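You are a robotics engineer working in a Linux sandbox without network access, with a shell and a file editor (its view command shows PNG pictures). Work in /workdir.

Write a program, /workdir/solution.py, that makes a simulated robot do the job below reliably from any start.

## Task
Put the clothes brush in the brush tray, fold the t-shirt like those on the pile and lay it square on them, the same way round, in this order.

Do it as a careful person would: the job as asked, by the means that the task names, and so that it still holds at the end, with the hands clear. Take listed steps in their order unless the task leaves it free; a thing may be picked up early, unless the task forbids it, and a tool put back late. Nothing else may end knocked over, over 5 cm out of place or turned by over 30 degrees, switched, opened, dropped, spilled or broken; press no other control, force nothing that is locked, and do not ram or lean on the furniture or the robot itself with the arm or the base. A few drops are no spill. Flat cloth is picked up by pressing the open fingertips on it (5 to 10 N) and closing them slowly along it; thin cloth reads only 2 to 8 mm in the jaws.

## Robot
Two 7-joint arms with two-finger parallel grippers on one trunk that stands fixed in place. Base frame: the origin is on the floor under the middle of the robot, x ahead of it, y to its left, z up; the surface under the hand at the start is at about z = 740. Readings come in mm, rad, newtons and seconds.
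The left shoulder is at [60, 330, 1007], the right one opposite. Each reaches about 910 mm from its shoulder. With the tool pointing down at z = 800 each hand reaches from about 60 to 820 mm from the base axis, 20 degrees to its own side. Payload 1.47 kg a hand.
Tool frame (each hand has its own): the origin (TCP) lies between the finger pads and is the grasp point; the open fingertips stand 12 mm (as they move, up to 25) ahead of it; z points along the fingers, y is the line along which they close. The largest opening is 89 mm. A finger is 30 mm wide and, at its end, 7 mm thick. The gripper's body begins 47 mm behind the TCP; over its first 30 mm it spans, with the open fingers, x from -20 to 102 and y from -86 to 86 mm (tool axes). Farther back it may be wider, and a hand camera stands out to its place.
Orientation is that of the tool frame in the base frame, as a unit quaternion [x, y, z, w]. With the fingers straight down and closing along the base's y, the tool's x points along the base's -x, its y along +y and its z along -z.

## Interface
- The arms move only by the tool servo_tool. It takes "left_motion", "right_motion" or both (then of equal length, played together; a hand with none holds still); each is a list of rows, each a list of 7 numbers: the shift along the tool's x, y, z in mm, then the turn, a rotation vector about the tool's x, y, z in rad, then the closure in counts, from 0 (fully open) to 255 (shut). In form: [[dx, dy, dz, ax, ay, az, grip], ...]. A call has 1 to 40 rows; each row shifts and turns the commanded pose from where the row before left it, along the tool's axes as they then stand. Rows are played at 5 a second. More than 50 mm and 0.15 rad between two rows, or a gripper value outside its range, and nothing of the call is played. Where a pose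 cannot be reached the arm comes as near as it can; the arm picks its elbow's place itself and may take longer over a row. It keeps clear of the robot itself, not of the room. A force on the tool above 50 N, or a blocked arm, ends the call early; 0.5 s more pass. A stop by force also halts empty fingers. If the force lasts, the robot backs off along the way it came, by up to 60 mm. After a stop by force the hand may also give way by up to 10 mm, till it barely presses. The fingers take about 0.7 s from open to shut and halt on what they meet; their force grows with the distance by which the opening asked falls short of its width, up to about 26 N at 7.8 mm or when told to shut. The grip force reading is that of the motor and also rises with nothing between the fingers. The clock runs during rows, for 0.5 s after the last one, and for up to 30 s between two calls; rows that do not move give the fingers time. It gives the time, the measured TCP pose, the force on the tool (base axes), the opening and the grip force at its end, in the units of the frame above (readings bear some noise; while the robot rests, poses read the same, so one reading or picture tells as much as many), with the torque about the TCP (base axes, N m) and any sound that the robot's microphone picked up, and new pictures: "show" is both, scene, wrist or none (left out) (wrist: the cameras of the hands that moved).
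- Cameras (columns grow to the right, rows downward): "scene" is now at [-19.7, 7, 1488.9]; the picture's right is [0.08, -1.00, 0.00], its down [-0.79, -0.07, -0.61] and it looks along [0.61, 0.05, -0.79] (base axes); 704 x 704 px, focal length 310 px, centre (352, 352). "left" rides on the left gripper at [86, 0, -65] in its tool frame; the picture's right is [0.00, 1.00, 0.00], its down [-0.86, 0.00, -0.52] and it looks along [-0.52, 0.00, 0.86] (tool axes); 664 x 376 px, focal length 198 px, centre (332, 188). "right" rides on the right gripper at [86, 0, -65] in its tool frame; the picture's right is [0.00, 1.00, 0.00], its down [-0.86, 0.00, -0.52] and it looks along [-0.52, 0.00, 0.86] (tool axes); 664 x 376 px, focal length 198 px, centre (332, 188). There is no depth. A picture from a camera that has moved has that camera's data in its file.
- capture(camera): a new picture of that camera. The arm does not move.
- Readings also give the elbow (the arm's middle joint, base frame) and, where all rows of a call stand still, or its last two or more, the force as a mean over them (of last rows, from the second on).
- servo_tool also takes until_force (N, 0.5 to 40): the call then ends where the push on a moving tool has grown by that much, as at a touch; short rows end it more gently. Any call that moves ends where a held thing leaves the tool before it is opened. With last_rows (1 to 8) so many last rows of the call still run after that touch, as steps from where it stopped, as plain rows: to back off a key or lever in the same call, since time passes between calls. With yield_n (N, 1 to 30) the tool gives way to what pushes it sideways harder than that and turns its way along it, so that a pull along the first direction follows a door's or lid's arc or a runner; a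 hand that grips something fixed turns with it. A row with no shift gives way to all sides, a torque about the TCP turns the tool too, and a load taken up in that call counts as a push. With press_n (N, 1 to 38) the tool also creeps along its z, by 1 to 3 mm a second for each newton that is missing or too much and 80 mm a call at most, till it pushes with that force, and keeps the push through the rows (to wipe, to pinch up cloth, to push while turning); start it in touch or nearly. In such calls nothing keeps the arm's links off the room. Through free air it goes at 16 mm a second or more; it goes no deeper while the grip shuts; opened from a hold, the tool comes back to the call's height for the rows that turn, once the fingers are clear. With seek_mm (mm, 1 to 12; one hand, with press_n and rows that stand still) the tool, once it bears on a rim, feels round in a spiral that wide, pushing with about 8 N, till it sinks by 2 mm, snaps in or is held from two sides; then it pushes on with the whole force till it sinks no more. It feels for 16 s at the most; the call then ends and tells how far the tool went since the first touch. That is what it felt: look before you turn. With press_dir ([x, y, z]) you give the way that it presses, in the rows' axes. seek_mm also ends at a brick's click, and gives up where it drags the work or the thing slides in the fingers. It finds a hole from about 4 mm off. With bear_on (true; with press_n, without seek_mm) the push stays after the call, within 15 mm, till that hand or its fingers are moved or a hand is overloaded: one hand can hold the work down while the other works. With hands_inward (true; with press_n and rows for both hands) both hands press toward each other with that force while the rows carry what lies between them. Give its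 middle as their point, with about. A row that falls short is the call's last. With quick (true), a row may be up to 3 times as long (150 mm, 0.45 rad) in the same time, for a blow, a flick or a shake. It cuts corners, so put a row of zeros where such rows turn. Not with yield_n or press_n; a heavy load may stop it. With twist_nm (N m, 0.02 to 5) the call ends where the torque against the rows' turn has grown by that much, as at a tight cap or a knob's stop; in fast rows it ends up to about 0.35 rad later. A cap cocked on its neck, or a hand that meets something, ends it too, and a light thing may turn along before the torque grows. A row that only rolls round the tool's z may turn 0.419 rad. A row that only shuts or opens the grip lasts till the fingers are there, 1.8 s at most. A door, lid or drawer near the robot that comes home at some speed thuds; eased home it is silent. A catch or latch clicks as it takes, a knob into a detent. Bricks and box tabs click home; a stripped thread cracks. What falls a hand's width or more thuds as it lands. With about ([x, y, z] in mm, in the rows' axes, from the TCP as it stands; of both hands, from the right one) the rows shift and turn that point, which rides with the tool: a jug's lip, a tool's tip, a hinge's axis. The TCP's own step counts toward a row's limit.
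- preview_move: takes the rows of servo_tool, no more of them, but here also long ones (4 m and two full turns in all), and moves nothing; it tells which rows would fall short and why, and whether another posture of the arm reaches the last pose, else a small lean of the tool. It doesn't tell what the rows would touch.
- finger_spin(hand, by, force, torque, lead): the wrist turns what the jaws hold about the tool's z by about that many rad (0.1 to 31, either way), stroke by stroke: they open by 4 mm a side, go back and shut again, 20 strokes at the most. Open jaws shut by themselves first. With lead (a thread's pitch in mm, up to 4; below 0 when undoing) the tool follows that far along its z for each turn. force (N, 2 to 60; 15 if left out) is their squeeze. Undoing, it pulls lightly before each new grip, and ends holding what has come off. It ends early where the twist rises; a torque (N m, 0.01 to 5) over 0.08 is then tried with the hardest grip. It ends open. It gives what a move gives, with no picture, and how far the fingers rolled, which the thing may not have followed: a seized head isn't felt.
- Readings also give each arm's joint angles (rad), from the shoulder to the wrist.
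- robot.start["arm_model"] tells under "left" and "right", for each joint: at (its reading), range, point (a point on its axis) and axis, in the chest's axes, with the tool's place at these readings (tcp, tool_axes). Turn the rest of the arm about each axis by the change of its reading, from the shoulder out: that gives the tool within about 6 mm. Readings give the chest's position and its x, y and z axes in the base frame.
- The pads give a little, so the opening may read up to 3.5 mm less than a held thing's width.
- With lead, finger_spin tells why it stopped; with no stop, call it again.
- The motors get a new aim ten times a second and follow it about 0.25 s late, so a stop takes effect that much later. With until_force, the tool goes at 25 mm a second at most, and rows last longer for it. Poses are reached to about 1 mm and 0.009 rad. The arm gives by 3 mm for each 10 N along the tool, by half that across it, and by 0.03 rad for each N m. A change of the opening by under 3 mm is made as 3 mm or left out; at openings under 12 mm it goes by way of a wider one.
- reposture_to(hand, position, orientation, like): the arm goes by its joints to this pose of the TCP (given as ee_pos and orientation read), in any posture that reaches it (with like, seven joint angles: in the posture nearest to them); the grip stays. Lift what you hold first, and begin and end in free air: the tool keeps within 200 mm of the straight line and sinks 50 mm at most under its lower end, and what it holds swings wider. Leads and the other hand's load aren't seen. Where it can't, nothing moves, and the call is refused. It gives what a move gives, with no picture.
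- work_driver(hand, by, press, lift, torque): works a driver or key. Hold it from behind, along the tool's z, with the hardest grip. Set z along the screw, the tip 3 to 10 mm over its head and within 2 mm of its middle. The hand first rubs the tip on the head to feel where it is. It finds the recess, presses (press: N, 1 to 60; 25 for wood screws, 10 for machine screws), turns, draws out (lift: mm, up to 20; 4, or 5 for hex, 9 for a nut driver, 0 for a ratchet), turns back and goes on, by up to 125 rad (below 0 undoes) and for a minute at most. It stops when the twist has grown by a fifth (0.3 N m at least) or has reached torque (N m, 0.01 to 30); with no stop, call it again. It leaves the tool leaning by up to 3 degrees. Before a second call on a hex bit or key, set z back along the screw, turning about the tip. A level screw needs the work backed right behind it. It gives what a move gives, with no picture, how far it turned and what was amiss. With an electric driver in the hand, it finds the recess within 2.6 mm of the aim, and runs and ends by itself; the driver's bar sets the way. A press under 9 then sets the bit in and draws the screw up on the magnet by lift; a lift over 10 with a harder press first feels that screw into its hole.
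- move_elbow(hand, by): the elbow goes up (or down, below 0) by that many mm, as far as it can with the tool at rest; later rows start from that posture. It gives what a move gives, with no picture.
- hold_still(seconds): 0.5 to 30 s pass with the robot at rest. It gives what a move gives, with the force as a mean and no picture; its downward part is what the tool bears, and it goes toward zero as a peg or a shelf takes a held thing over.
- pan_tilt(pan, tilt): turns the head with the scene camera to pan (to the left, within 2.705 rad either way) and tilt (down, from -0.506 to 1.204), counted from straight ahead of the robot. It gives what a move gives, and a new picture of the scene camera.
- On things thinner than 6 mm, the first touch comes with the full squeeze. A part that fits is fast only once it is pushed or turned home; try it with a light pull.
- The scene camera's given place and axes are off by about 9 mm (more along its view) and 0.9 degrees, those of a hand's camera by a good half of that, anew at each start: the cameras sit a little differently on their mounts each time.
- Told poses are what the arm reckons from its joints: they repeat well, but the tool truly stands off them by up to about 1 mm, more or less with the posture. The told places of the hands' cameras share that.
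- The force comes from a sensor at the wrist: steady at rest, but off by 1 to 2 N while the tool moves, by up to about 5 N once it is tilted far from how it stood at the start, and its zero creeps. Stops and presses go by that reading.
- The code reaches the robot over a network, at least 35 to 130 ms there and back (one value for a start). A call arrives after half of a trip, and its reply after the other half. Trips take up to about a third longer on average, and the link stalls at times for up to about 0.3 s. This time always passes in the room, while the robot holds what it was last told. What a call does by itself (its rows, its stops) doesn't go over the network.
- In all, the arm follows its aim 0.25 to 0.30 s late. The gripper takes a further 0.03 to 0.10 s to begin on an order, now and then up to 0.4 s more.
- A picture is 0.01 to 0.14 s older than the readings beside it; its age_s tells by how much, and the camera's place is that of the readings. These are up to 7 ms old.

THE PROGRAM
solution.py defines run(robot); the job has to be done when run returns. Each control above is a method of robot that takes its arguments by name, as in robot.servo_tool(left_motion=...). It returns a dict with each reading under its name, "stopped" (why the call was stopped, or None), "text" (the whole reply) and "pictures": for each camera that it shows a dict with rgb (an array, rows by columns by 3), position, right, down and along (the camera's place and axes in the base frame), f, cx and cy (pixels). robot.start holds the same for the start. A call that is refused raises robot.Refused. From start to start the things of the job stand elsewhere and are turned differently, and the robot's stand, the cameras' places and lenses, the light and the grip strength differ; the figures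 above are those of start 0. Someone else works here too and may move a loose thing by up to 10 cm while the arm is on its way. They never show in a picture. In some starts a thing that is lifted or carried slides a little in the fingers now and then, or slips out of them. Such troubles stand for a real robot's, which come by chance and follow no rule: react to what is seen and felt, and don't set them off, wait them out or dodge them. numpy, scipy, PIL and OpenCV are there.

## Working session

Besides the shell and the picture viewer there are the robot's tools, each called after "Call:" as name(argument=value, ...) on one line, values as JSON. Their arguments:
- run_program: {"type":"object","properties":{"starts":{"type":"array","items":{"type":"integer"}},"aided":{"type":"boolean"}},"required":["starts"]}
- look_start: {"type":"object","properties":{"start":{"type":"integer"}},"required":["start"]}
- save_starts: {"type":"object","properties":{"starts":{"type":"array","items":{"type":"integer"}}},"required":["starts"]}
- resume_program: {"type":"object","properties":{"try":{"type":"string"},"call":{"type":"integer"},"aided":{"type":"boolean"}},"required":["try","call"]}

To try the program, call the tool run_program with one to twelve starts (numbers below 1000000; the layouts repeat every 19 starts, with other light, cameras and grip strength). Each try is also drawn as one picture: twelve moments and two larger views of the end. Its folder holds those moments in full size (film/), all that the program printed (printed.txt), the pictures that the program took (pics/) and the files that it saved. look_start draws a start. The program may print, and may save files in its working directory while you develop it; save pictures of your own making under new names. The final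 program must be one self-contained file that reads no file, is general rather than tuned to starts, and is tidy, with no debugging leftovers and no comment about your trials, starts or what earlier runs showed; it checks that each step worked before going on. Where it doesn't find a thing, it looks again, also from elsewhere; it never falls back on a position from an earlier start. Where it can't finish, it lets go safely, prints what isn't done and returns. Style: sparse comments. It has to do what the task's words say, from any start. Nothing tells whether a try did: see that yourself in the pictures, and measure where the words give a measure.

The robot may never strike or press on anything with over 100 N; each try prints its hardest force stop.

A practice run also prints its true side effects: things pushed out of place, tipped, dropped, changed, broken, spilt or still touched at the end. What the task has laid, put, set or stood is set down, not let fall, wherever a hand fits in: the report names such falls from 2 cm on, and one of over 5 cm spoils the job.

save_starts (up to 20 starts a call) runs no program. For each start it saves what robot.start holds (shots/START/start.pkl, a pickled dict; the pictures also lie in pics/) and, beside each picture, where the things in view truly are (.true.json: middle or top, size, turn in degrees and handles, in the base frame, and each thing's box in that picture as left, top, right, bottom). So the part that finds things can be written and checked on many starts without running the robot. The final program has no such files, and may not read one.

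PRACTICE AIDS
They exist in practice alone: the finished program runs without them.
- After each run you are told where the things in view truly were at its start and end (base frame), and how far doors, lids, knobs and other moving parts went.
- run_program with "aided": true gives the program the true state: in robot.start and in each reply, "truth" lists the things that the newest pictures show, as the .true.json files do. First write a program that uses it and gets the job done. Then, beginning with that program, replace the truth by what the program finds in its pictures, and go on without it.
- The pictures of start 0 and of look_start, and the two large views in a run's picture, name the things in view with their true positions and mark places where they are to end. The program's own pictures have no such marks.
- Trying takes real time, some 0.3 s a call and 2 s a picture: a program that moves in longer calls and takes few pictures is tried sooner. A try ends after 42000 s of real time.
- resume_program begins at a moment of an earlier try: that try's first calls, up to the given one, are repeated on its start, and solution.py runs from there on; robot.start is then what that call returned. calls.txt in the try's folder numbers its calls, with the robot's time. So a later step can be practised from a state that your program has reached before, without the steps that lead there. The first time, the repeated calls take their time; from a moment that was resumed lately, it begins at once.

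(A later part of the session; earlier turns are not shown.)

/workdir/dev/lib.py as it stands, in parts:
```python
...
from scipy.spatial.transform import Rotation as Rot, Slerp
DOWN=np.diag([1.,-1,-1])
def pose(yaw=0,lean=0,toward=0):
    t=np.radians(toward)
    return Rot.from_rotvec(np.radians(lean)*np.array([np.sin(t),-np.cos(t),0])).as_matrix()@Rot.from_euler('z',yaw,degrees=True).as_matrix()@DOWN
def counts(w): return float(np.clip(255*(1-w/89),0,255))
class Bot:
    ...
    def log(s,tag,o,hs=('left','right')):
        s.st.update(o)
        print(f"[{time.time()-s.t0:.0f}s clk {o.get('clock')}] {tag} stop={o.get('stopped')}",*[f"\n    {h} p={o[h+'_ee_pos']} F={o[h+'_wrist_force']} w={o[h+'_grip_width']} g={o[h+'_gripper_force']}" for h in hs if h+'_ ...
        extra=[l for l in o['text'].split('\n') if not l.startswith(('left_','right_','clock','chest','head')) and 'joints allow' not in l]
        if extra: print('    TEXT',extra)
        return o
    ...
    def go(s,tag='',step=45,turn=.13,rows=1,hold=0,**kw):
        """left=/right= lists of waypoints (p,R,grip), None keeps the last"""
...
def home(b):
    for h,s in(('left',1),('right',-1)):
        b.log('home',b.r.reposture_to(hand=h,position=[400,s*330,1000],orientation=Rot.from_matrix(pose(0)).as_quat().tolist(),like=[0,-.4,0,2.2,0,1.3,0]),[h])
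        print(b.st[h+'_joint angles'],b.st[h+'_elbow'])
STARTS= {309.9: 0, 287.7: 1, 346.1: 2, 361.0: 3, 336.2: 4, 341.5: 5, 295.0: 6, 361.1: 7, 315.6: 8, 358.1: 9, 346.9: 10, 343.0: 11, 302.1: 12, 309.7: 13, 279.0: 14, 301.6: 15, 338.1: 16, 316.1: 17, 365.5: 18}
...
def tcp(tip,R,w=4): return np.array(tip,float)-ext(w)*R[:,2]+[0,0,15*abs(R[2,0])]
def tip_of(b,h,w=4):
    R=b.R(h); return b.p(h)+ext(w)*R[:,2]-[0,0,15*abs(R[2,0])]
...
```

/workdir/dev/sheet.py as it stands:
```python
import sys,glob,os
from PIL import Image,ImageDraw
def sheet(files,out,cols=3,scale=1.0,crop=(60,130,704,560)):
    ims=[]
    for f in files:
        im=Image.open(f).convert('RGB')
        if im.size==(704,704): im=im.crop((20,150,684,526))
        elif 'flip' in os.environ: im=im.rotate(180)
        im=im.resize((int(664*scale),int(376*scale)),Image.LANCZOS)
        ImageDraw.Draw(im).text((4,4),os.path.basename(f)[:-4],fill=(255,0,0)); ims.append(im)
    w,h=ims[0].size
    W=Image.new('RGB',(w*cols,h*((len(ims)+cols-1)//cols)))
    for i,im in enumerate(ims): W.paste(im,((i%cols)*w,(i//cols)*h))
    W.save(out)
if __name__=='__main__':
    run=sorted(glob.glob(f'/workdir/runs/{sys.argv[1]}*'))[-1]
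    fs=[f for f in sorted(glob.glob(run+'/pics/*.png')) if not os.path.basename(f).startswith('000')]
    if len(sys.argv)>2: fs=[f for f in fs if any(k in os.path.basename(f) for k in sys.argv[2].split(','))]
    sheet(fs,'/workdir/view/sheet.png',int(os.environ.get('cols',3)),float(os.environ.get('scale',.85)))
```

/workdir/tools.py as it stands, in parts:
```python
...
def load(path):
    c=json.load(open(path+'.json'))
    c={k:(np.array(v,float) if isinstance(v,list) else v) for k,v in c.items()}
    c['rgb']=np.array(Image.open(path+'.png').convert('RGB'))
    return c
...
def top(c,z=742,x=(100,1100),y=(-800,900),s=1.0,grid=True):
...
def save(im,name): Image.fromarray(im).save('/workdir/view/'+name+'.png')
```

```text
[718s clk 43.4] shut stop=None 
    left p=[708.9, 379.7, 769.5] F=[-0.6, 1.0, 5.8] w=3.2 g=21.6 
    right p=[233.3, 275.1, 766.3] F=[-0.2, 0.0, 5.8] w=0.0 g=6.4
    TRUTH {'centre': [559.0, 80.0, 744.0], 'corners': [[191.0, -108.0, 742.0], [852.0, -110.0, 750.0], [735.0, 402.0, 750.0], [196.0, 289.0, 742.0]], 'top_z': 766.0, 'own_corners': [[195.0, -22.0, 755.0], [196.0, 289.0, 742.0], [740.0, 397.0, 741.0], [725.0, 79.0, 766.0]], 'lies_open': 0.82, 'neck': [869.0, 37.0, 742.0]}
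    TRUTH {'centre': [559.0, 80.0, 744.0], 'corners': [[191.0, -108.0, 742.0], [852.0, -110.0, 750.0], [735.0, 402.0, 750.0], [196.0, 289.0, 742.0]], 'top_z': 766.0, 'own_corners': [[195.0, -22.0, 755.0], [196.0, 289.0, 742.0], [740.0, 397.0, 741.0], [725.0, 79.0, 766.0]], 'lies_open': 0.82, 'neck': [869.0, 37.0, 742.0]}
[932s clk 48.5] arc stop=None 
    left p=[710.0, -12.1, 782.6] F=[-0.3, 0.3, 0.7] w=3.2 g=21.3 
    right p=[232.9, 92.2, 778.0] F=[-0.2, 0.1, 0.2] w=0.0 g=6.6
    TRUTH {'centre': [562.0, 39.0, 747.0], 'corners': [[852.0, -110.0, 750.0], [864.0, 163.0, 743.0], [233.0, 257.0, 746.0], [191.0, -101.0, 742.0]], 'top_z': 780.0, 'own_corners': [[198.0, -16.0, 755.0], [226.0, 233.0, 752.0], [741.0, -31.0, 751.0], [724.0, 69.0, 763.0]], 'lies_open': 0.59, 'neck': [869.0, 37.0, 742.0]}
    TRUTH {'centre': [562.0, 39.0, 747.0], 'corners': [[852.0, -110.0, 750.0], [864.0, 163.0, 743.0], [233.0, 257.0, 746.0], [191.0, -101.0, 742.0]], 'top_z': 782.0, 'own_corners': [[198.0, -16.0, 755.0], [226.0, 233.0, 752.0], [741.0, -31.0, 751.0], [724.0, 69.0, 763.0]], 'lies_open': 0.59, 'neck': [869.0, 37.0, 742.0]}
[1010s clk 51.8] release stop=None 
    left p=[680.2, -66.1, 852.8] F=[0.1, 0.1, 0.1] w=44.9 g=0.1 
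    right p=[232.5, 29.8, 846.7] F=[-0.1, -0.1, -0.3] w=45.2 g=0.0
[1014s clk 54.6] back stop=None 
    left p=[620.4, -26.2, 911.4] F=[0.0, -0.2, 0.0] w=44.9 g=0.1 
    right p=[263.8, -220.3, 877.9] F=[0.0, 0.1, 0.1] w=45.2 g=0.1
[1023s clk 58.8] park stop=None 
    left p=[330.9, 519.3, 1000.5] F=[-0.1, -0.1, 0.0] w=88.7 g=0.1 
    right p=[330.7, -519.8, 999.6] F=[-0.1, -0.1, 0.1] w=88.7 g=0.0
    TRUTH {'centre': [561.0, 39.0, 747.0], 'corners': [[852.0, -110.0, 750.0], [864.0, 163.0, 743.0], [233.0, 258.0, 745.0], [191.0, -101.0, 742.0]], 'top_z': 770.0, 'own_corners': [[198.0, -16.0, 755.0], [226.0, 234.0, 754.0], [736.0, -32.0, 758.0], [723.0, 72.0, 763.0]], 'lies_open': 0.59, 'neck': [869.0, 37.0, 742.0]}

start 15: the program ran to its end; ended at 60 s after 33 calls; force stops 0; side effects: none; picture: runs/005_start15/film.png
truly, at the start (base frame, mm): clothes brush middle [480.0, 621.0, 756.0], turned -11.0 degrees; brush tray top [695.0, -362.0, 744.0], turned -77.0 degrees; blue t-shirt middle [565.0, 170.0, 742.0], its own corners (two of the hem, then the upper outer ends) [[198.0, -79.0, 742.0], [198.0, 419.0, 742.0], [748.0, 532.0, 741.0], [747.0, -192.0, 741.0]], the middle of its top edge [878.0, 170.0, 742.0], 100% lying open; folded blue t-shirt middle [391.0, -322.0, 769.0], turned -89.0 degrees; folded blue t-shirt middle [397.0, -318.0, 749.0], turned -91.0 degrees
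truly, at the end (base frame, mm): clothes brush middle [480.0, 621.0, 756.0], turned -11.0 degrees; brush tray top [695.0, -362.0, 744.0], turned -77.0 degrees; blue t-shirt middle [554.0, 21.0, 746.0], its own corners (two of the hem, then the upper outer ends) [[201.0, -10.0, 758.0], [191.0, 68.0, 760.0], [708.0, -59.0, 765.0], [731.0, 88.0, 757.0]], the middle of its top edge [866.0, 27.0, 742.0], 52% lying open; folded blue t-shirt middle [391.0, -322.0, 769.0], turned -89.0 degrees; folded blue t-shirt middle [397.0, -318.0, 749.0], turned -91.0 degrees
  right p=[232.8, 258.7, 763.2] F=[0.5, 0.0, 3.5] w=59.1 g=0.8
[779s clk 44.7] shut stop=None 
    left p=[721.4, 340.9, 769.4] F=[0.4, 0.5, 5.6] w=5.9 g=16.0 
    right p=[232.9, 233.3, 767.2] F=[0.7, 0.8, 5.7] w=4.0 g=22.7
    TRUTH {'centre': [556.0, 72.0, 744.0], 'corners': [[191.0, -107.0, 753.0], [856.0, -109.0, 746.0], [749.0, 358.0, 753.0], [195.0, 249.0, 745.0]], 'top_z': 765.0, 'own_corners': [[201.0, -10.0, 758.0], [195.0, 249.0, 745.0], [735.0, 361.0, 741.0], [734.0, 97.0, 758.0]], 'lies_open': 0.75, 'neck': [866.0, 28.0, 742.0]}
    TRUTH {'centre': [556.0, 72.0, 744.0], 'corners': [[191.0, -107.0, 753.0], [856.0, -109.0, 746.0], [749.0, 358.0, 753.0], [195.0, 249.0, 745.0]], 'top_z': 765.0, 'own_corners': [[201.0, -10.0, 758.0], [195.0, 249.0, 745.0], [735.0, 361.0, 741.0], [734.0, 97.0, 758.0]], 'lies_open': 0.75, 'neck': [866.0, 28.0, 742.0]}
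[1059s clk 49.5] arc stop=None 
    left p=[719.3, -8.4, 779.0] F=[-0.5, 0.5, 2.0] w=5.9 g=15.4 
    right p=[232.5, 99.7, 776.7] F=[0.2, -0.4, 0.4] w=4.0 g=23.1
    TRUTH {'centre': [556.0, 25.0, 747.0], 'corners': [[191.0, -107.0, 753.0], [856.0, -110.0, 746.0], [859.0, 150.0, 750.0], [189.0, 163.0, 742.0]], 'top_z': 768.0, 'own_corners': [[201.0, -10.0, 758.0], [200.0, 116.0, 752.0], [743.0, -8.0, 750.0], [733.0, 92.0, 756.0]], 'lies_open': 0.53, 'neck': [866.0, 27.0, 742.0]}
    TRUTH {'centre': [556.0, 25.0, 747.0], 'corners': [[191.0, -107.0, 753.0], [856.0, -110.0, 746.0], [859.0, 150.0, 750.0], [189.0, 163.0, 742.0]], 'top_z': 768.0, 'own_corners': [[201.0, -10.0, 758.0], [200.0, 116.0, 752.0], [743.0, -8.0, 750.0], [733.0, 92.0, 756.0]], 'lies_open': 0.53, 'neck': [866.0, 27.0, 742.0]}
[1145s clk 52.8] release stop=None 
    left p=[690.4, -62.6, 848.8] F=[-0.3, 0.1, 0.0] w=45.2 g=0.0 
    right p=[232.5, 37.2, 847.1] F=[0.2, -0.2, 0.0] w=44.9 g=0.1
[1150s clk 55.4] back stop=None 
    left p=[629.2, -23.2, 908.6] F=[0.0, -0.1, 0.0] w=45.2 g=0.0 
    right p=[263.9, -213.7, 876.8] F=[0.1, -0.1, 0.0] w=44.9 g=0.1
[1158s clk 59.5] park stop=None 
    left p=[331.8, 519.2, 1000.0] F=[0.1, -0.1, 0.2] w=88.8 g=0.0 
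    right p=[329.8, -519.1, 1000.2] F=[0.1, -0.6, 0.0] w=88.8 g=0.1
    TRUTH {'centre': [554.0, 21.0, 746.0], 'corners': [[191.0, -107.0, 753.0], [856.0, -110.0, 746.0], [864.0, 140.0, 744.0], [190.0, 164.0, 742.0]], 'top_z': 768.0, 'own_corners': [[201.0, -10.0, 758.0], [191.0, 68.0, 760.0], [708.0, -59.0, 765.0], [731.0, 88.0, 757.0]], 'lies_open': 0.52, 'neck': [866.0, 27.0, 742.0]}

start 18: the program ran to its end; ended at 59 s after 33 calls; force stops 0; side effects: none; picture: runs/005_start18/film.png
truly, at the start (base frame, mm): clothes brush middle [453.0, 628.0, 756.0], turned -3.0 degrees; brush tray top [717.0, -444.0, 744.0], turned -107.0 degrees; blue t-shirt middle [565.0, 120.0, 742.0], its own corners (two of the hem, then the upper outer ends) [[198.0, -129.0, 742.0], [198.0, 369.0, 742.0], [748.0, 482.0, 741.0], [747.0, -242.0, 741.0]], the middle of its top edge [878.0, 120.0, 742.0], 100% lying open; folded blue t-shirt middle [394.0, -387.0, 769.0], turned -88.0 degrees; folded blue t-shirt middle [398.0, -382.0, 749.0], turned -90.0 degrees
truly, at the end (base frame, mm): clothes brush middle [453.0, 628.0, 756.0], turned -3.0 degrees; brush tray top [717.0, -444.0, 744.0], turned -107.0 degrees; blue t-shirt middle [558.0, 32.0, 746.0], its own corners (two of the hem, then the upper outer ends) [[201.0, -31.0, 761.0], [200.0, 85.0, 758.0], [737.0, -37.0, 752.0], [734.0, 95.0, 757.0]], the middle of its top edge [869.0, 26.0, 742.0], 54% lying open; folded blue t-shirt middle [394.0, -387.0, 769.0], turned -88.0 degrees; folded blue t-shirt middle [398.0, -382.0, 749.0], turned -90.0 degrees
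    right p=[233.5, 259.1, 760.9] F=[-0.3, -0.2, 3.6] w=70.8 g=1.1
[740s clk 45.5] shut stop=None 
    left p=[723.0, 345.5, 768.9] F=[0.9, -0.1, 5.7] w=4.4 g=23.2 
    right p=[233.2, 238.0, 767.2] F=[0.9, 0.9, 5.7] w=5.2 g=4.3
    TRUTH {'centre': [560.0, 76.0, 745.0], 'corners': [[191.0, -101.0, 742.0], [856.0, -107.0, 752.0], [760.0, 362.0, 742.0], [203.0, 246.0, 755.0]], 'top_z': 771.0, 'own_corners': [[201.0, -31.0, 761.0], [207.0, 249.0, 742.0], [754.0, 364.0, 765.0], [734.0, 102.0, 755.0]], 'lies_open': 0.75, 'neck': [869.0, 25.0, 742.0]}
    TRUTH {'centre': [560.0, 76.0, 745.0], 'corners': [[191.0, -101.0, 742.0], [856.0, -107.0, 752.0], [760.0, 362.0, 742.0], [203.0, 246.0, 755.0]], 'top_z': 771.0, 'own_corners': [[201.0, -31.0, 761.0], [207.0, 249.0, 742.0], [754.0, 364.0, 765.0], [734.0, 102.0, 755.0]], 'lies_open': 0.75, 'neck': [869.0, 25.0, 742.0]}
[928s clk 49.4] arc stop=None 
    left p=[726.3, 9.7, 780.3] F=[0.4, 0.5, 1.7] w=4.4 g=23.5 
    right p=[233.0, 118.5, 777.4] F=[0.1, -0.2, 0.8] w=4.4 g=2.5
    TRUTH {'centre': [559.0, 34.0, 747.0], 'corners': [[191.0, -102.0, 742.0], [856.0, -106.0, 752.0], [860.0, 164.0, 744.0], [195.0, 172.0, 755.0]], 'top_z': 777.0, 'own_corners': [[201.0, -31.0, 761.0], [204.0, 126.0, 752.0], [756.0, -9.0, 775.0], [734.0, 92.0, 758.0]], 'lies_open': 0.54, 'neck': [869.0, 25.0, 742.0]}
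    TRUTH {'centre': [559.0, 34.0, 747.0], 'corners': [[191.0, -102.0, 742.0], [856.0, -106.0, 753.0], [860.0, 164.0, 744.0], [195.0, 172.0, 755.0]], 'top_z': 777.0, 'own_corners': [[201.0, -31.0, 761.0], [204.0, 126.0, 752.0], [756.0, -9.0, 775.0], [734.0, 92.0, 758.0]], 'lies_open': 0.54, 'neck': [869.0, 25.0, 742.0]}
[1035s clk 52.8] release stop=None 
    left p=[695.9, -44.1, 848.6] F=[0.1, 0.4, 0.2] w=44.8 g=0.1 
    right p=[231.9, 55.6, 846.3] F=[-0.2, -0.2, -0.2] w=45.2 g=0.0
[1039s clk 55.4] back stop=None 
    left p=[636.0, -4.8, 908.5] F=[0.1, 0.2, 0.2] w=44.8 g=0.1 
    right p=[262.2, -194.0, 876.5] F=[-0.1, 0.1, 0.1] w=45.2 g=0.1
[1047s clk 59.0] park stop=None 
    left p=[329.0, 519.2, 1001.1] F=[0.0, 0.1, 0.1] w=88.4 g=0.0 
    right p=[330.5, -520.4, 998.9] F=[0.2, 0.1, -0.1] w=88.8 g=0.0
    TRUTH {'centre': [558.0, 32.0, 746.0], 'corners': [[191.0, -102.0, 742.0], [856.0, -106.0, 753.0], [860.0, 164.0, 743.0], [196.0, 174.0, 755.0]], 'top_z': 766.0, 'own_corners': [[201.0, -31.0, 761.0], [200.0, 85.0, 758.0], [737.0, -37.0, 752.0], [734.0, 95.0, 757.0]], 'lies_open': 0.54, 'neck': [869.0, 26.0, 742.0]}
```

```bash
cd /workdir; cat > dev/tops.py <<'E'
import sys,glob,os
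sys.path.insert(0,'/workdir')
from tools import *
run=sys.argv[1]; idx=[int(i) for i in sys.argv[2].split(',')]
x=eval(os.environ.get('X','(150,950)')); y=eval(os.environ.get('Y','(-200,250)')); s=float(os.environ.get('S',1.5)); cols=int(os.environ.get('cols',6)); z=float(os.environ.get('Z',748))
ims=[]
for d in sorted(sum([glob.glob(f'/workdir/runs/{r}*') for r in run.split(',')],[]),key=lambda d:(d.split('/')[-1][:3],int(d.split('start')[-1].split('_')[0]))):
    fs=sorted(glob.glob(d+'/pics/*_scene.png'))
    for i in idx:
        try: f=fs[i]
        except IndexError: continue
        im=top(load(f[:-4]),z,x,y,s)
        im=np.clip(im*(130/np.median(im[...,2]))**.7,0,255).astype('u1')
        cv2.putText(im,d.split('/')[-1].replace('start','s')+':'+os.path.basename(f)[:3],(35,32),0,.55,(255,80,80),2); ims.append(im)
while len(ims)%cols: ims.append(ims[0]*0)
save(np.vstack([np.hstack(ims[i:i+cols]) for i in range(0,len(ims),cols)]),'tops')
E
python3 dev/tops.py 005 -1; python3 - <<'E'
import glob,sys
sys.path.insert(0,'/workdir/dev')
from sheet import sheet
fs=[]
for s in (0,1,7,13):
    a=sorted(glob.glob(f'/workdir/runs/005_start{s}/pics/*.png'))[3:]
    a=[f for f in a if 'scene' not in f][4:]
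    fs+=a
sheet(fs,'/workdir/view/sheet.png',4,.6)
E
```

```text
(no output)
```

View /workdir/view/tops.png

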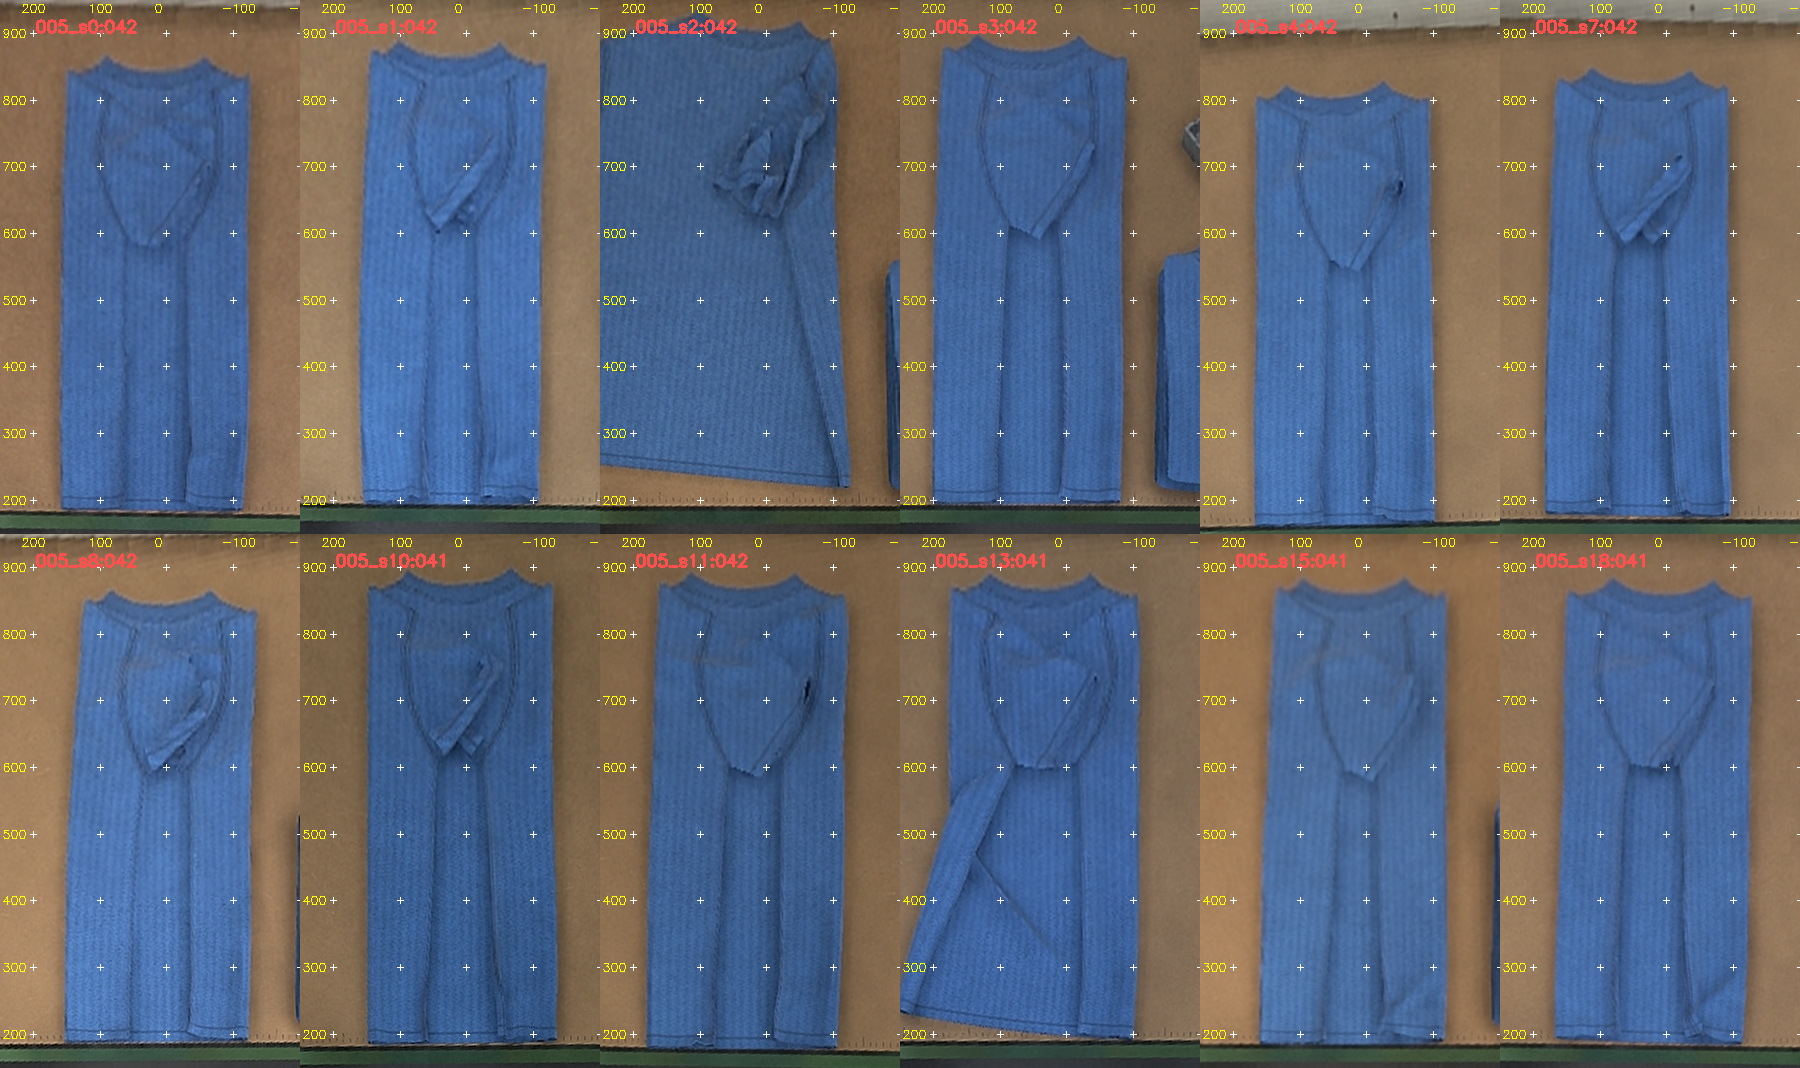

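View /workdir/view/sheet.png

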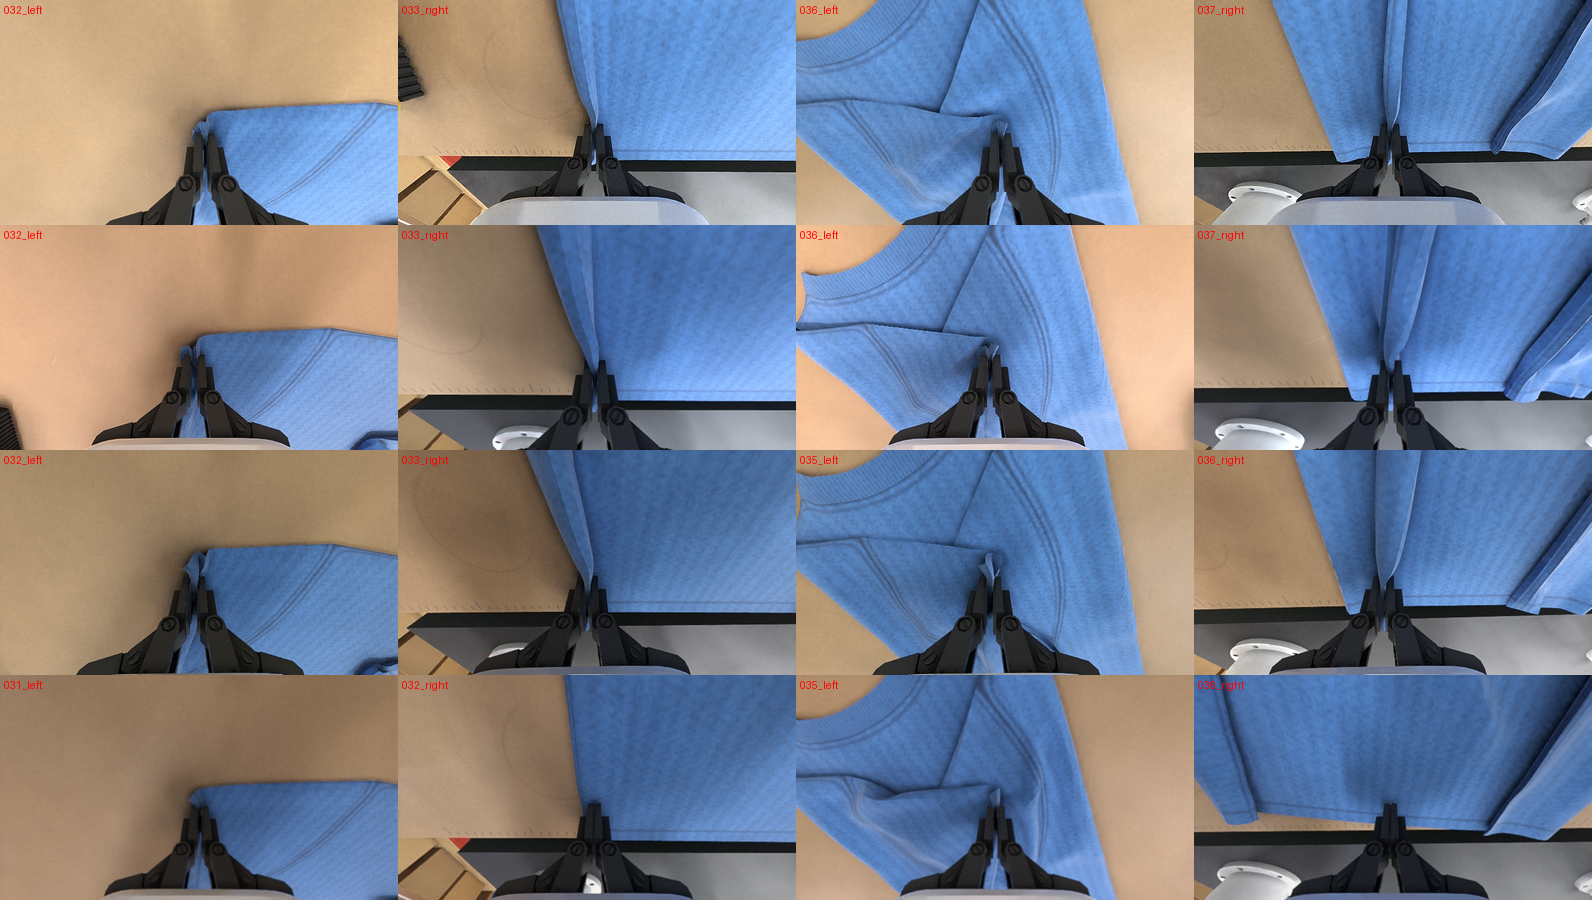

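```bash
cd /workdir; python3 - <<'E'
s=open('dev/lib.py').read()
s=s.replace("DOWN=np.diag","import builtins\ndef print(*a,**k):\n    k.pop('flush',None)\n    with open('log.txt','a') as f: builtins.print(*a,file=f,**k)\nsay=builtins.print\nDOWN=np.diag",1)
open('dev/lib.py','w').write(s)
E
cat > dev/e4.py <<'E'
def run(robot):
    S=STARTS[round(robot.start['pictures']['scene']['f'],1)]
    b=Bot(robot); home(b)
    b.go('l',left=([330,520,1000],))
    y={0:-530,1:-420,2:-330,3:-380,4:-270,5:-470}[S]
    for hd in (-90,90):
      for lean,tw in ((0,0),(20,180),(35,180),(30,90),(45,90),(30,-90),(30,135)):
        R=pose(hd,lean,tw)
        b.go('mid',right=([450,y,950],pose(hd*.9),counts(30)))
        b.go('at',right=(tcp([420,y,810],R),R))
        o=b.go('in',step=10,right=(tcp([150,y,810],R),R))
        print('RES',y,hd,lean,tw,'tip x',tip_of(b,'right').round(),[l[l.find('('):][:90] for l in o['text'].split('\n') if 'out of reach' in l],b.st['right_joint angles'])
        b.go('out',step=25,right=(tcp([420,y,830],R),R))
      b.log('home',robot.reposture_to(hand='right',position=[450,-330,1000],orientation=Rot.from_matrix(pose(0)).as_quat().tolist(),like=[0,-.4,0,2.2,0,1.3,0]))
E
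cat dev/lib.py dev/e4.py > solution.py; python3 -c "import solution"
```

```text
(no output)
```

Call:
run_program(starts=[0,1,2,3,4], aided=true)

```text
start 0: the program ran to its end; ended at 192 s after 61 calls; force stops 0; side effects: none; picture: runs/006_start0/film.png
truly, at the start (base frame, mm): clothes brush middle [340.0, 405.0, 756.0], turned -20.0 degrees; brush tray top [703.0, -500.0, 744.0], turned -79.0 degrees; blue t-shirt middle [565.0, 70.0, 742.0], its own corners (two of the hem, then the upper outer ends) [[198.0, -179.0, 742.0], [198.0, 319.0, 742.0], [748.0, 432.0, 741.0], [747.0, -292.0, 741.0]], the middle of its top edge [878.0, 70.0, 742.0], 100% lying open; folded blue t-shirt middle [391.0, -422.0, 769.0], turned -89.0 degrees; folded blue t-shirt middle [397.0, -418.0, 749.0], turned -91.0 degrees
truly, at the end (base frame, mm): clothes brush middle [340.0, 405.0, 756.0], turned -20.0 degrees; brush tray top [703.0, -500.0, 744.0], turned -79.0 degrees; blue t-shirt middle [565.0, 70.0, 742.0], its own corners (two of the hem, then the upper outer ends) [[198.0, -179.0, 742.0], [198.0, 319.0, 742.0], [748.0, 432.0, 741.0], [747.0, -292.0, 741.0]], the middle of its top edge [878.0, 70.0, 742.0], 100% lying open; folded blue t-shirt middle [391.0, -422.0, 769.0], turned -89.0 degrees; folded blue t-shirt middle [397.0, -418.0, 749.0], turned -91.0 degrees; brush tray middle [703.0, -500.0, 752.0], turned -79.0 degrees

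start 1: the program ran to its end; ended at 183 s after 61 calls; force stops 0; side effects: none; picture: runs/006_start1/film.png
truly, at the start (base frame, mm): clothes brush middle [485.0, 525.0, 756.0], turned 12.0 degrees; brush tray top [700.0, -373.0, 744.0], turned -84.0 degrees; blue t-shirt middle [565.0, 120.0, 742.0], its own corners (two of the hem, then the upper outer ends) [[198.0, -129.0, 742.0], [198.0, 369.0, 742.0], [748.0, 482.0, 741.0], [747.0, -242.0, 741.0]], the middle of its top edge [878.0, 120.0, 742.0], 100% lying open; folded blue t-shirt middle [390.0, -369.0, 769.0], turned -89.0 degrees; folded blue t-shirt middle [396.0, -365.0, 749.0], turned -92.0 degrees; brush tray middle [700.0, -373.0, 752.0], turned -84.0 degrees
truly, at the end (base frame, mm): clothes brush middle [485.0, 525.0, 756.0], turned 12.0 degrees; brush tray top [700.0, -373.0, 744.0], turned -84.0 degrees; blue t-shirt middle [565.0, 120.0, 742.0], its own corners (two of the hem, then the upper outer ends) [[198.0, -129.0, 742.0], [198.0, 369.0, 742.0], [748.0, 482.0, 741.0], [747.0, -242.0, 741.0]], the middle of its top edge [878.0, 120.0, 742.0], 100% lying open; folded blue t-shirt middle [390.0, -369.0, 769.0], turned -89.0 degrees; folded blue t-shirt middle [396.0, -365.0, 749.0], turned -92.0 degrees; brush tray middle [700.0, -373.0, 752.0], turned -84.0 degrees

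start 2: the program ran to its end; ended at 184 s after 61 calls; force stops 0; side effects: none; picture: runs/006_start2/film.png
truly, at the start (base frame, mm): clothes brush middle [437.0, 474.0, 756.0], turned 0.0 degrees; brush tray top [742.0, -330.0, 744.0], turned -100.0 degrees; blue t-shirt middle [565.0, 170.0, 742.0], its own corners (two of the hem, then the upper outer ends) [[198.0, -79.0, 742.0], [198.0, 419.0, 742.0], [748.0, 532.0, 741.0], [747.0, -192.0, 741.0]], the middle of its top edge [878.0, 170.0, 742.0], 100% lying open; folded blue t-shirt middle [393.0, -332.0, 769.0], turned -87.0 degrees; folded blue t-shirt middle [397.0, -325.0, 749.0], turned -90.0 degrees
truly, at the end (base frame, mm): clothes brush middle [437.0, 474.0, 756.0], turned 0.0 degrees; brush tray top [742.0, -330.0, 744.0], turned -100.0 degrees; blue t-shirt middle [565.0, 170.0, 742.0], its own corners (two of the hem, then the upper outer ends) [[198.0, -79.0, 742.0], [198.0, 419.0, 742.0], [748.0, 532.0, 741.0], [747.0, -192.0, 741.0]], the middle of its top edge [878.0, 170.0, 742.0], 100% lying open; folded blue t-shirt middle [393.0, -332.0, 769.0], turned -87.0 degrees; folded blue t-shirt middle [397.0, -325.0, 749.0], turned -90.0 degrees; brush tray middle [742.0, -330.0, 752.0], turned -100.0 degrees

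start 3: the program ran to its end; ended at 186 s after 61 calls; force stops 0; side effects: none; picture: runs/006_start3/film.png
truly, at the start (base frame, mm): clothes brush middle [351.0, 616.0, 756.0], turned 147.0 degrees; brush tray top [742.0, -282.0, 744.0], turned -53.0 degrees; blue t-shirt middle [565.0, 220.0, 742.0], its own corners (two of the hem, then the upper outer ends) [[198.0, -29.0, 742.0], [198.0, 469.0, 742.0], [748.0, 582.0, 741.0], [747.0, -142.0, 741.0]], the middle of its top edge [878.0, 220.0, 742.0], 100% lying open; folded blue t-shirt middle [391.0, -272.0, 769.0], turned -89.0 degrees; folded blue t-shirt middle [397.0, -268.0, 749.0], turned -91.0 degrees
truly, at the end (base frame, mm): clothes brush middle [351.0, 616.0, 756.0], turned 147.0 degrees; brush tray top [742.0, -282.0, 744.0], turned -53.0 degrees; blue t-shirt middle [565.0, 220.0, 742.0], its own corners (two of the hem, then the upper outer ends) [[198.0, -29.0, 742.0], [198.0, 469.0, 742.0], [748.0, 582.0, 741.0], [747.0, -142.0, 741.0]], the middle of its top edge [878.0, 220.0, 742.0], 100% lying open; folded blue t-shirt middle [391.0, -272.0, 769.0], turned -89.0 degrees; folded blue t-shirt middle [397.0, -268.0, 749.0], turned -91.0 degrees; brush tray middle [742.0, -282.0, 752.0], turned -53.0 degrees

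start 4: the program ran to its end; ended at 186 s after 61 calls; force stops 0; side effects: none; picture: runs/006_start4/film.png
truly, at the start (base frame, mm): clothes brush middle [405.0, 485.0, 756.0], turned 151.0 degrees; brush tray top [740.0, -472.0, 744.0], turned -86.0 degrees; blue t-shirt middle [565.0, 70.0, 742.0], its own corners (two of the hem, then the upper outer ends) [[198.0, -179.0, 742.0], [198.0, 319.0, 742.0], [748.0, 432.0, 741.0], [747.0, -292.0, 741.0]], the middle of its top edge [878.0, 70.0, 742.0], 100% lying open; folded blue t-shirt middle [389.0, -421.0, 769.0], turned -90.0 degrees; folded blue t-shirt middle [394.0, -418.0, 749.0], turned -93.0 degrees
truly, at the end (base frame, mm): clothes brush middle [405.0, 485.0, 756.0], turned 151.0 degrees; brush tray top [740.0, -472.0, 744.0], turned -86.0 degrees; blue t-shirt middle [565.0, 70.0, 742.0], its own corners (two of the hem, then the upper outer ends) [[198.0, -179.0, 742.0], [198.0, 319.0, 742.0], [748.0, 432.0, 741.0], [747.0, -292.0, 741.0]], the middle of its top edge [878.0, 70.0, 742.0], 100% lying open; folded blue t-shirt middle [389.0, -421.0, 769.0], turned -90.0 degrees; folded blue t-shirt middle [394.0, -418.0, 749.0], turned -93.0 degrees; brush tray middle [740.0, -472.0, 752.0], turned -86.0 degrees
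```

```bash
cd /workdir; ls runs/006_start0; grep -h RES runs/006*/log.txt | cut -c1-190 | sed 's/the arm would meet//; s/short by.*\]  *\[/[/'
```

```text
calls.txt
film
film.png
log.txt
pics
printed.txt
solution.py
RES -530 -90 0 0 tip x [ 150. -530.  809.] [] [-0.843, -0.785, -0.408, 3.06, -0.379, 0.859, 0.688]
RES -530 -90 20 180 tip x [ 150. -530.  809.] [] [-0.592, -0.49, -0.314, 2.887, -0.482, 1.018, 1.035]
RES -530 -90 35 180 tip x [ 150. -530.  811.] [] [-0.431, -0.222, -0.295, 2.723, -0.483, 1.175, 1.182]
RES -530 -90 30 90 tip x [ 151. -528.  811.] [] [-0.754, -0.202, -0.545, 2.625, 0.059, 1.192, 0.278]
RES -530 -90 45 90 tip x [ 151. -530.  811.] [] [-0.819, 0.117, -0.52, 2.393, 0.206, 1.435, 0.099]
RES -530 -90 30 -90 tip x [ 217. -530.  810.] ['(row 21: joint 4 at its end (1 is at the shoulder); [0.164, -1.285, -0.913, 3.164, -1.44, 1.401, 1.878]
RES -530 -90 30 135 tip x [ 151. -530.  810.] [] [0.459, -0.997, -1.403, 2.529, -0.808, 1.644, 1.332]
RES -530 90 0 0 tip x [ 149. -529.  809.] [] [-0.611, -0.878, -0.696, 3.033, -0.639, 0.963, -2.269]
RES -530 90 20 180 tip x [ 150. -529.  809.] [] [-0.246, -0.578, -0.674, 2.866, -0.667, 1.124, -1.948]
RES -530 90 35 180 tip x [ 151. -530.  809.] [] [0.012, -0.281, -0.745, 2.714, -0.585, 1.223, -1.866]
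RES -530 90 30 90 tip x [ 150. -530.  811.] [] [-0.332, -0.304, -0.972, 2.621, -0.082, 1.194, -2.74]
RES -530 90 45 90 tip x [ 151. -530.  810.] [] [-0.661, 0.124, -0.679, 2.4, 0.22, 1.428, -3.061]
RES -530 90 30 -90 tip x [ 218. -527.  810.] ['(row 21: joint 4 at its end (1 is at the shoulder); [0.199, -1.328, -0.934, 3.166, -1.45, 1.454, -1.253]
RES -530 90 30 135 tip x [ 151. -531.  810.] [] [0.485, -1.129, -1.4, 2.517, -0.869, 1.737, -1.742]
RES -420 -90 0 0 tip x [ 171. -422.  810.] ['(row 26: joint 2, 4 at its end (1 is at the shoulder); [0.148, -2.014, -1.08, 3.161, -1.07, 2.007, 1.742]
RES -420 -90 20 180 tip x [ 149. -420.  810.] [] [0.531, -1.503, -1.098, 2.981, -0.951, 1.894, 1.981]
RES -420 -90 35 180 tip x [ 151. -422.  810.] [] [0.86, -1.216, -1.281, 2.8, -0.881, 1.862, 2.101]
RES -420 -90 30 90 tip x [ 149. -419.  809.] [] [0.007, -1.679, -1.349, 2.868, -0.862, 1.838, 1.422]
RES -420 -90 45 90 tip x [ 150. -420.  810.] [] [0.131, -1.623, -1.513, 2.688, -0.77, 1.852, 1.389]
RES -420 -90 30 -90 tip x [ 197. -420.  811.] ['(row 23: joint 2, 4 at its end (1 is at the shoulder); [1.267, -2.026, -1.007, 3.161, -1.232, 2.503, 2.698]
RES -420 -90 30 135 tip x [ 151. -420.  809.] [] [0.541, -1.689, -1.328, 2.765, -0.913, 2.039, 1.901]
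RES -420 90 0 0 tip x [ 175. -420.  809.] ['(row 25: joint 2, 4 at its end (1 is at the shoulder); [0.175, -2.021, -1.091, 3.163, -1.087, 2.009, -1.379]
RES -420 90 20 180 tip x [ 149. -419.  810.] [] [0.548, -1.532, -1.105, 2.979, -0.958, 1.92, -1.138]
RES -420 90 35 180 tip x [ 150. -420.  808.] [] [0.871, -1.262, -1.288, 2.806, -0.897, 1.89, -1.011]
RES -420 90 30 90 tip x [ 150. -419.  811.] [] [0.035, -1.707, -1.344, 2.859, -0.864, 1.862, -1.691]
RES -420 90 45 90 tip x [ 149. -420.  810.] [] [0.126, -1.662, -1.513, 2.688, -0.782, 1.876, -1.735]
RES -420 90 30 -90 tip x [ 196. -420.  812.] ['(row 23: joint 2, 4 at its end (1 is at the shoulder); [1.269, -2.025, -1.0, 3.161, -1.225, 2.501, -0.44]
RES -420 90 30 135 tip x [ 151. -420.  809.] [] [0.532, -1.651, -1.325, 2.77, -0.906, 2.009, -1.262]
RES -330 -90 0 0 tip x [ 201. -331.  812.] ['(row 23: joint 2, 4 at its end (1 is at the shoulder); [0.831, -2.021, -1.061, 3.161, -1.045, 2.016, 2.424]
RES -330 -90 20 180 tip x [ 156. -330.  809.] ["(row 27:  the robot's body; [0.979, -1.662, -1.141, 3.026, -0.88, 1.929, 2.51]
RES -330 -90 35 180 tip x [ 150. -330.  810.] [] [1.203, -1.484, -1.346, 2.845, -0.827, 1.909, 2.564]
RES -330 -90 30 90 tip x [ 186. -330.  810.] ["(row 25:  the robot's body; [0.094, -1.742, -1.34, 3.079, -0.822, 1.717, 1.693]
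RES -330 -90 45 90 tip x [ 180. -330.  810.] ["(row 25:  the robot's body; [0.08, -1.662, -1.552, 2.95, -0.784, 1.714, 1.555]
RES -330 -90 30 -90 tip x [ 183. -330.  809.] ["(row 24:  the robot's body; [1.436, -1.157, -0.733, 3.091, -0.812, 1.712, 2.981]
RES -330 -90 30 135 tip x [ 155. -330.  810.] ["(row 27:  the robot's body; [0.555, -1.457, -1.239, 2.974, -0.738, 1.716, 1.99]
RES -330 90 0 0 tip x [ 201. -330.  811.] ['(row 23: joint 2, 4 at its end (1 is at the shoulder); [0.827, -2.025, -1.066, 3.163, -1.052, 2.016, -0.726]
RES -330 90 20 180 tip x [ 156. -330.  809.] ["(row 27:  the robot's body; [0.977, -1.672, -1.15, 3.023, -0.885, 1.934, -0.628]
RES -330 90 35 180 tip x [ 150. -330.  810.] [] [1.211, -1.499, -1.349, 2.841, -0.833, 1.925, -0.564]
RES -330 90 30 90 tip x [ 189. -329.  809.] ["(row 25:  the robot's body; [0.094, -1.742, -1.354, 3.082, -0.836, 1.705, -1.452]
RES -330 90 45 90 tip x [ 180. -329.  810.] ["(row 26:  the robot's body; [0.082, -1.663, -1.548, 2.953, -0.78, 1.714, -1.58]
RES -330 90 30 -90 tip x [ 182. -330.  810.] ["(row 26:  the robot's body; [1.421, -1.148, -0.716, 3.093, -0.798, 1.702, -0.173]
RES -330 90 30 135 tip x [ 155. -330.  809.] ["(row 27:  the robot's body; [0.531, -1.475, -1.236, 2.986, -0.745, 1.719, -1.155]
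RES -380 -90 0 0 tip x [ 194. -381.  810.] ['(row 23: joint 2, 4 at its end (1 is at the shoulder); [0.473, -2.025, -1.075, 3.163, -1.068, 2.018, 2.061]
RES -380 -90 20 180 tip x [ 150. -380.  810.] [] [0.702, -1.614, -1.103, 3.019, -0.908, 1.953, 2.211]
RES -380 -90 35 180 tip x [ 150. -379.  809.] [] [0.995, -1.349, -1.302, 2.838, -0.853, 1.899, 2.311]
RES -380 -90 30 90 tip x [ 150. -380.  810.] [] [-0.065, -1.737, -1.328, 2.983, -0.824, 1.855, 1.477]
RES -380 -90 45 90 tip x [ 152. -380.  811.] [] [0.038, -1.642, -1.513, 2.82, -0.761, 1.827, 1.431]
RES -380 -90 30 -90 tip x [ 195. -380.  810.] ["(row 24:  the robot's body; [1.145, -1.395, -0.752, 3.161, -0.963, 1.859, 2.721]
RES -380 -90 30 135 tip x [ 150. -380.  810.] [] [0.494, -1.525, -1.281, 2.882, -0.822, 1.855, 1.894]
RES -380 90 0 0 tip x [ 195. -380.  811.] ['(row 24: joint 2, 4 at its end (1 is at the shoulder); [0.482, -2.023, -1.075, 3.161, -1.063, 2.014, -1.068]
RES -380 90 20 180 tip x [ 150. -380.  810.] [] [0.721, -1.62, -1.107, 3.014, -0.908, 1.963, -0.908]
RES -380 90 35 180 tip x [ 150. -380.  810.] [] [1.014, -1.37, -1.312, 2.824, -0.853, 1.923, -0.813]
RES -380 90 30 90 tip x [ 149. -379.  809.] [] [-0.082, -1.716, -1.326, 2.988, -0.819, 1.84, -1.681]
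RES -380 90 45 90 tip x [ 150. -380.  811.] [] [0.037, -1.602, -1.504, 2.822, -0.745, 1.806, -1.735]
RES -380 90 30 -90 tip x [ 196. -380.  809.] ["(row 23:  the robot's body; [1.157, -1.393, -0.766, 3.159, -0.974, 1.864, -0.414]
RES -380 90 30 135 tip x [ 150. -381.  809.] [] [0.513, -1.555, -1.292, 2.871, -0.833, 1.883, -1.23]
RES -270 -90 0 0 tip x [ 189. -270.  811.] ['(row 25: joint 2, 4 at its end (1 is at the shoulder); [1.271, -2.018, -1.068, 3.164, -1.056, 2.011, 2.864]
RES -270 -90 20 180 tip x [ 150. -270.  810.] [] [1.278, -1.623, -1.178, 3.028, -0.855, 1.794, 2.796]
RES -270 -90 35 180 tip x [ 150. -270.  809.] [] [1.456, -1.503, -1.391, 2.843, -0.812, 1.789, 2.791]
RES -270 -90 30 90 tip x [ 201. -271.  810.] ['(row 23: joint 2, 4 at its end (1 is at the shoulder); [0.272, -2.018, -1.504, 3.164, -0.981, 1.817, 2.046]
RES -270 -90 45 90 tip x [ 197. -269.  810.] ["(row 23:  the robot's body; [0.105, -1.649, -1.602, 3.105, -0.82, 1.578, 1.67]
RES -270 -90 30 -90 tip x [ 150. -271.  810.] [] [1.527, -0.803, -0.463, 3.021, -0.48, 1.435, 3.049]
RES -270 -90 30 135 tip x [ 150. -271.  810.] [] [0.52, -1.248, -0.998, 3.108, -0.485, 1.447, 1.953]
RES -270 90 0 0 tip x [ 189. -268.  811.] ['(row 25: joint 2, 4 at its end (1 is at the shoulder); [1.272, -2.025, -1.07, 3.164, -1.059, 2.011, -0.272]
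RES -270 90 20 180 tip x [ 149. -271.  809.] [] [1.307, -1.703, -1.206, 3.023, -0.887, 1.862, -0.295]
RES -270 90 35 180 tip x [ 152. -270.  809.] [] [1.48, -1.597, -1.412, 2.827, -0.845, 1.857, -0.291]
RES -270 90 30 90 tip x [ 199. -271.  813.] ['(row 24: joint 2, 4 at its end (1 is at the shoulder); [0.271, -2.021, -1.494, 3.163, -0.963, 1.822, -1.093]
RES -270 90 45 90 tip x [ 198. -271.  810.] ["(row 24:  the robot's body; [0.122, -1.696, -1.621, 3.091, -0.843, 1.611, -1.435]
RES -270 90 30 -90 tip x [ 148. -270.  810.] [] [1.861, -0.99, -0.822, 2.993, -0.681, 1.607, 0.15]
RES -270 90 30 135 tip x [ 151. -270.  809.] [] [0.709, -1.56, -1.253, 3.07, -0.737, 1.658, -0.902]
```

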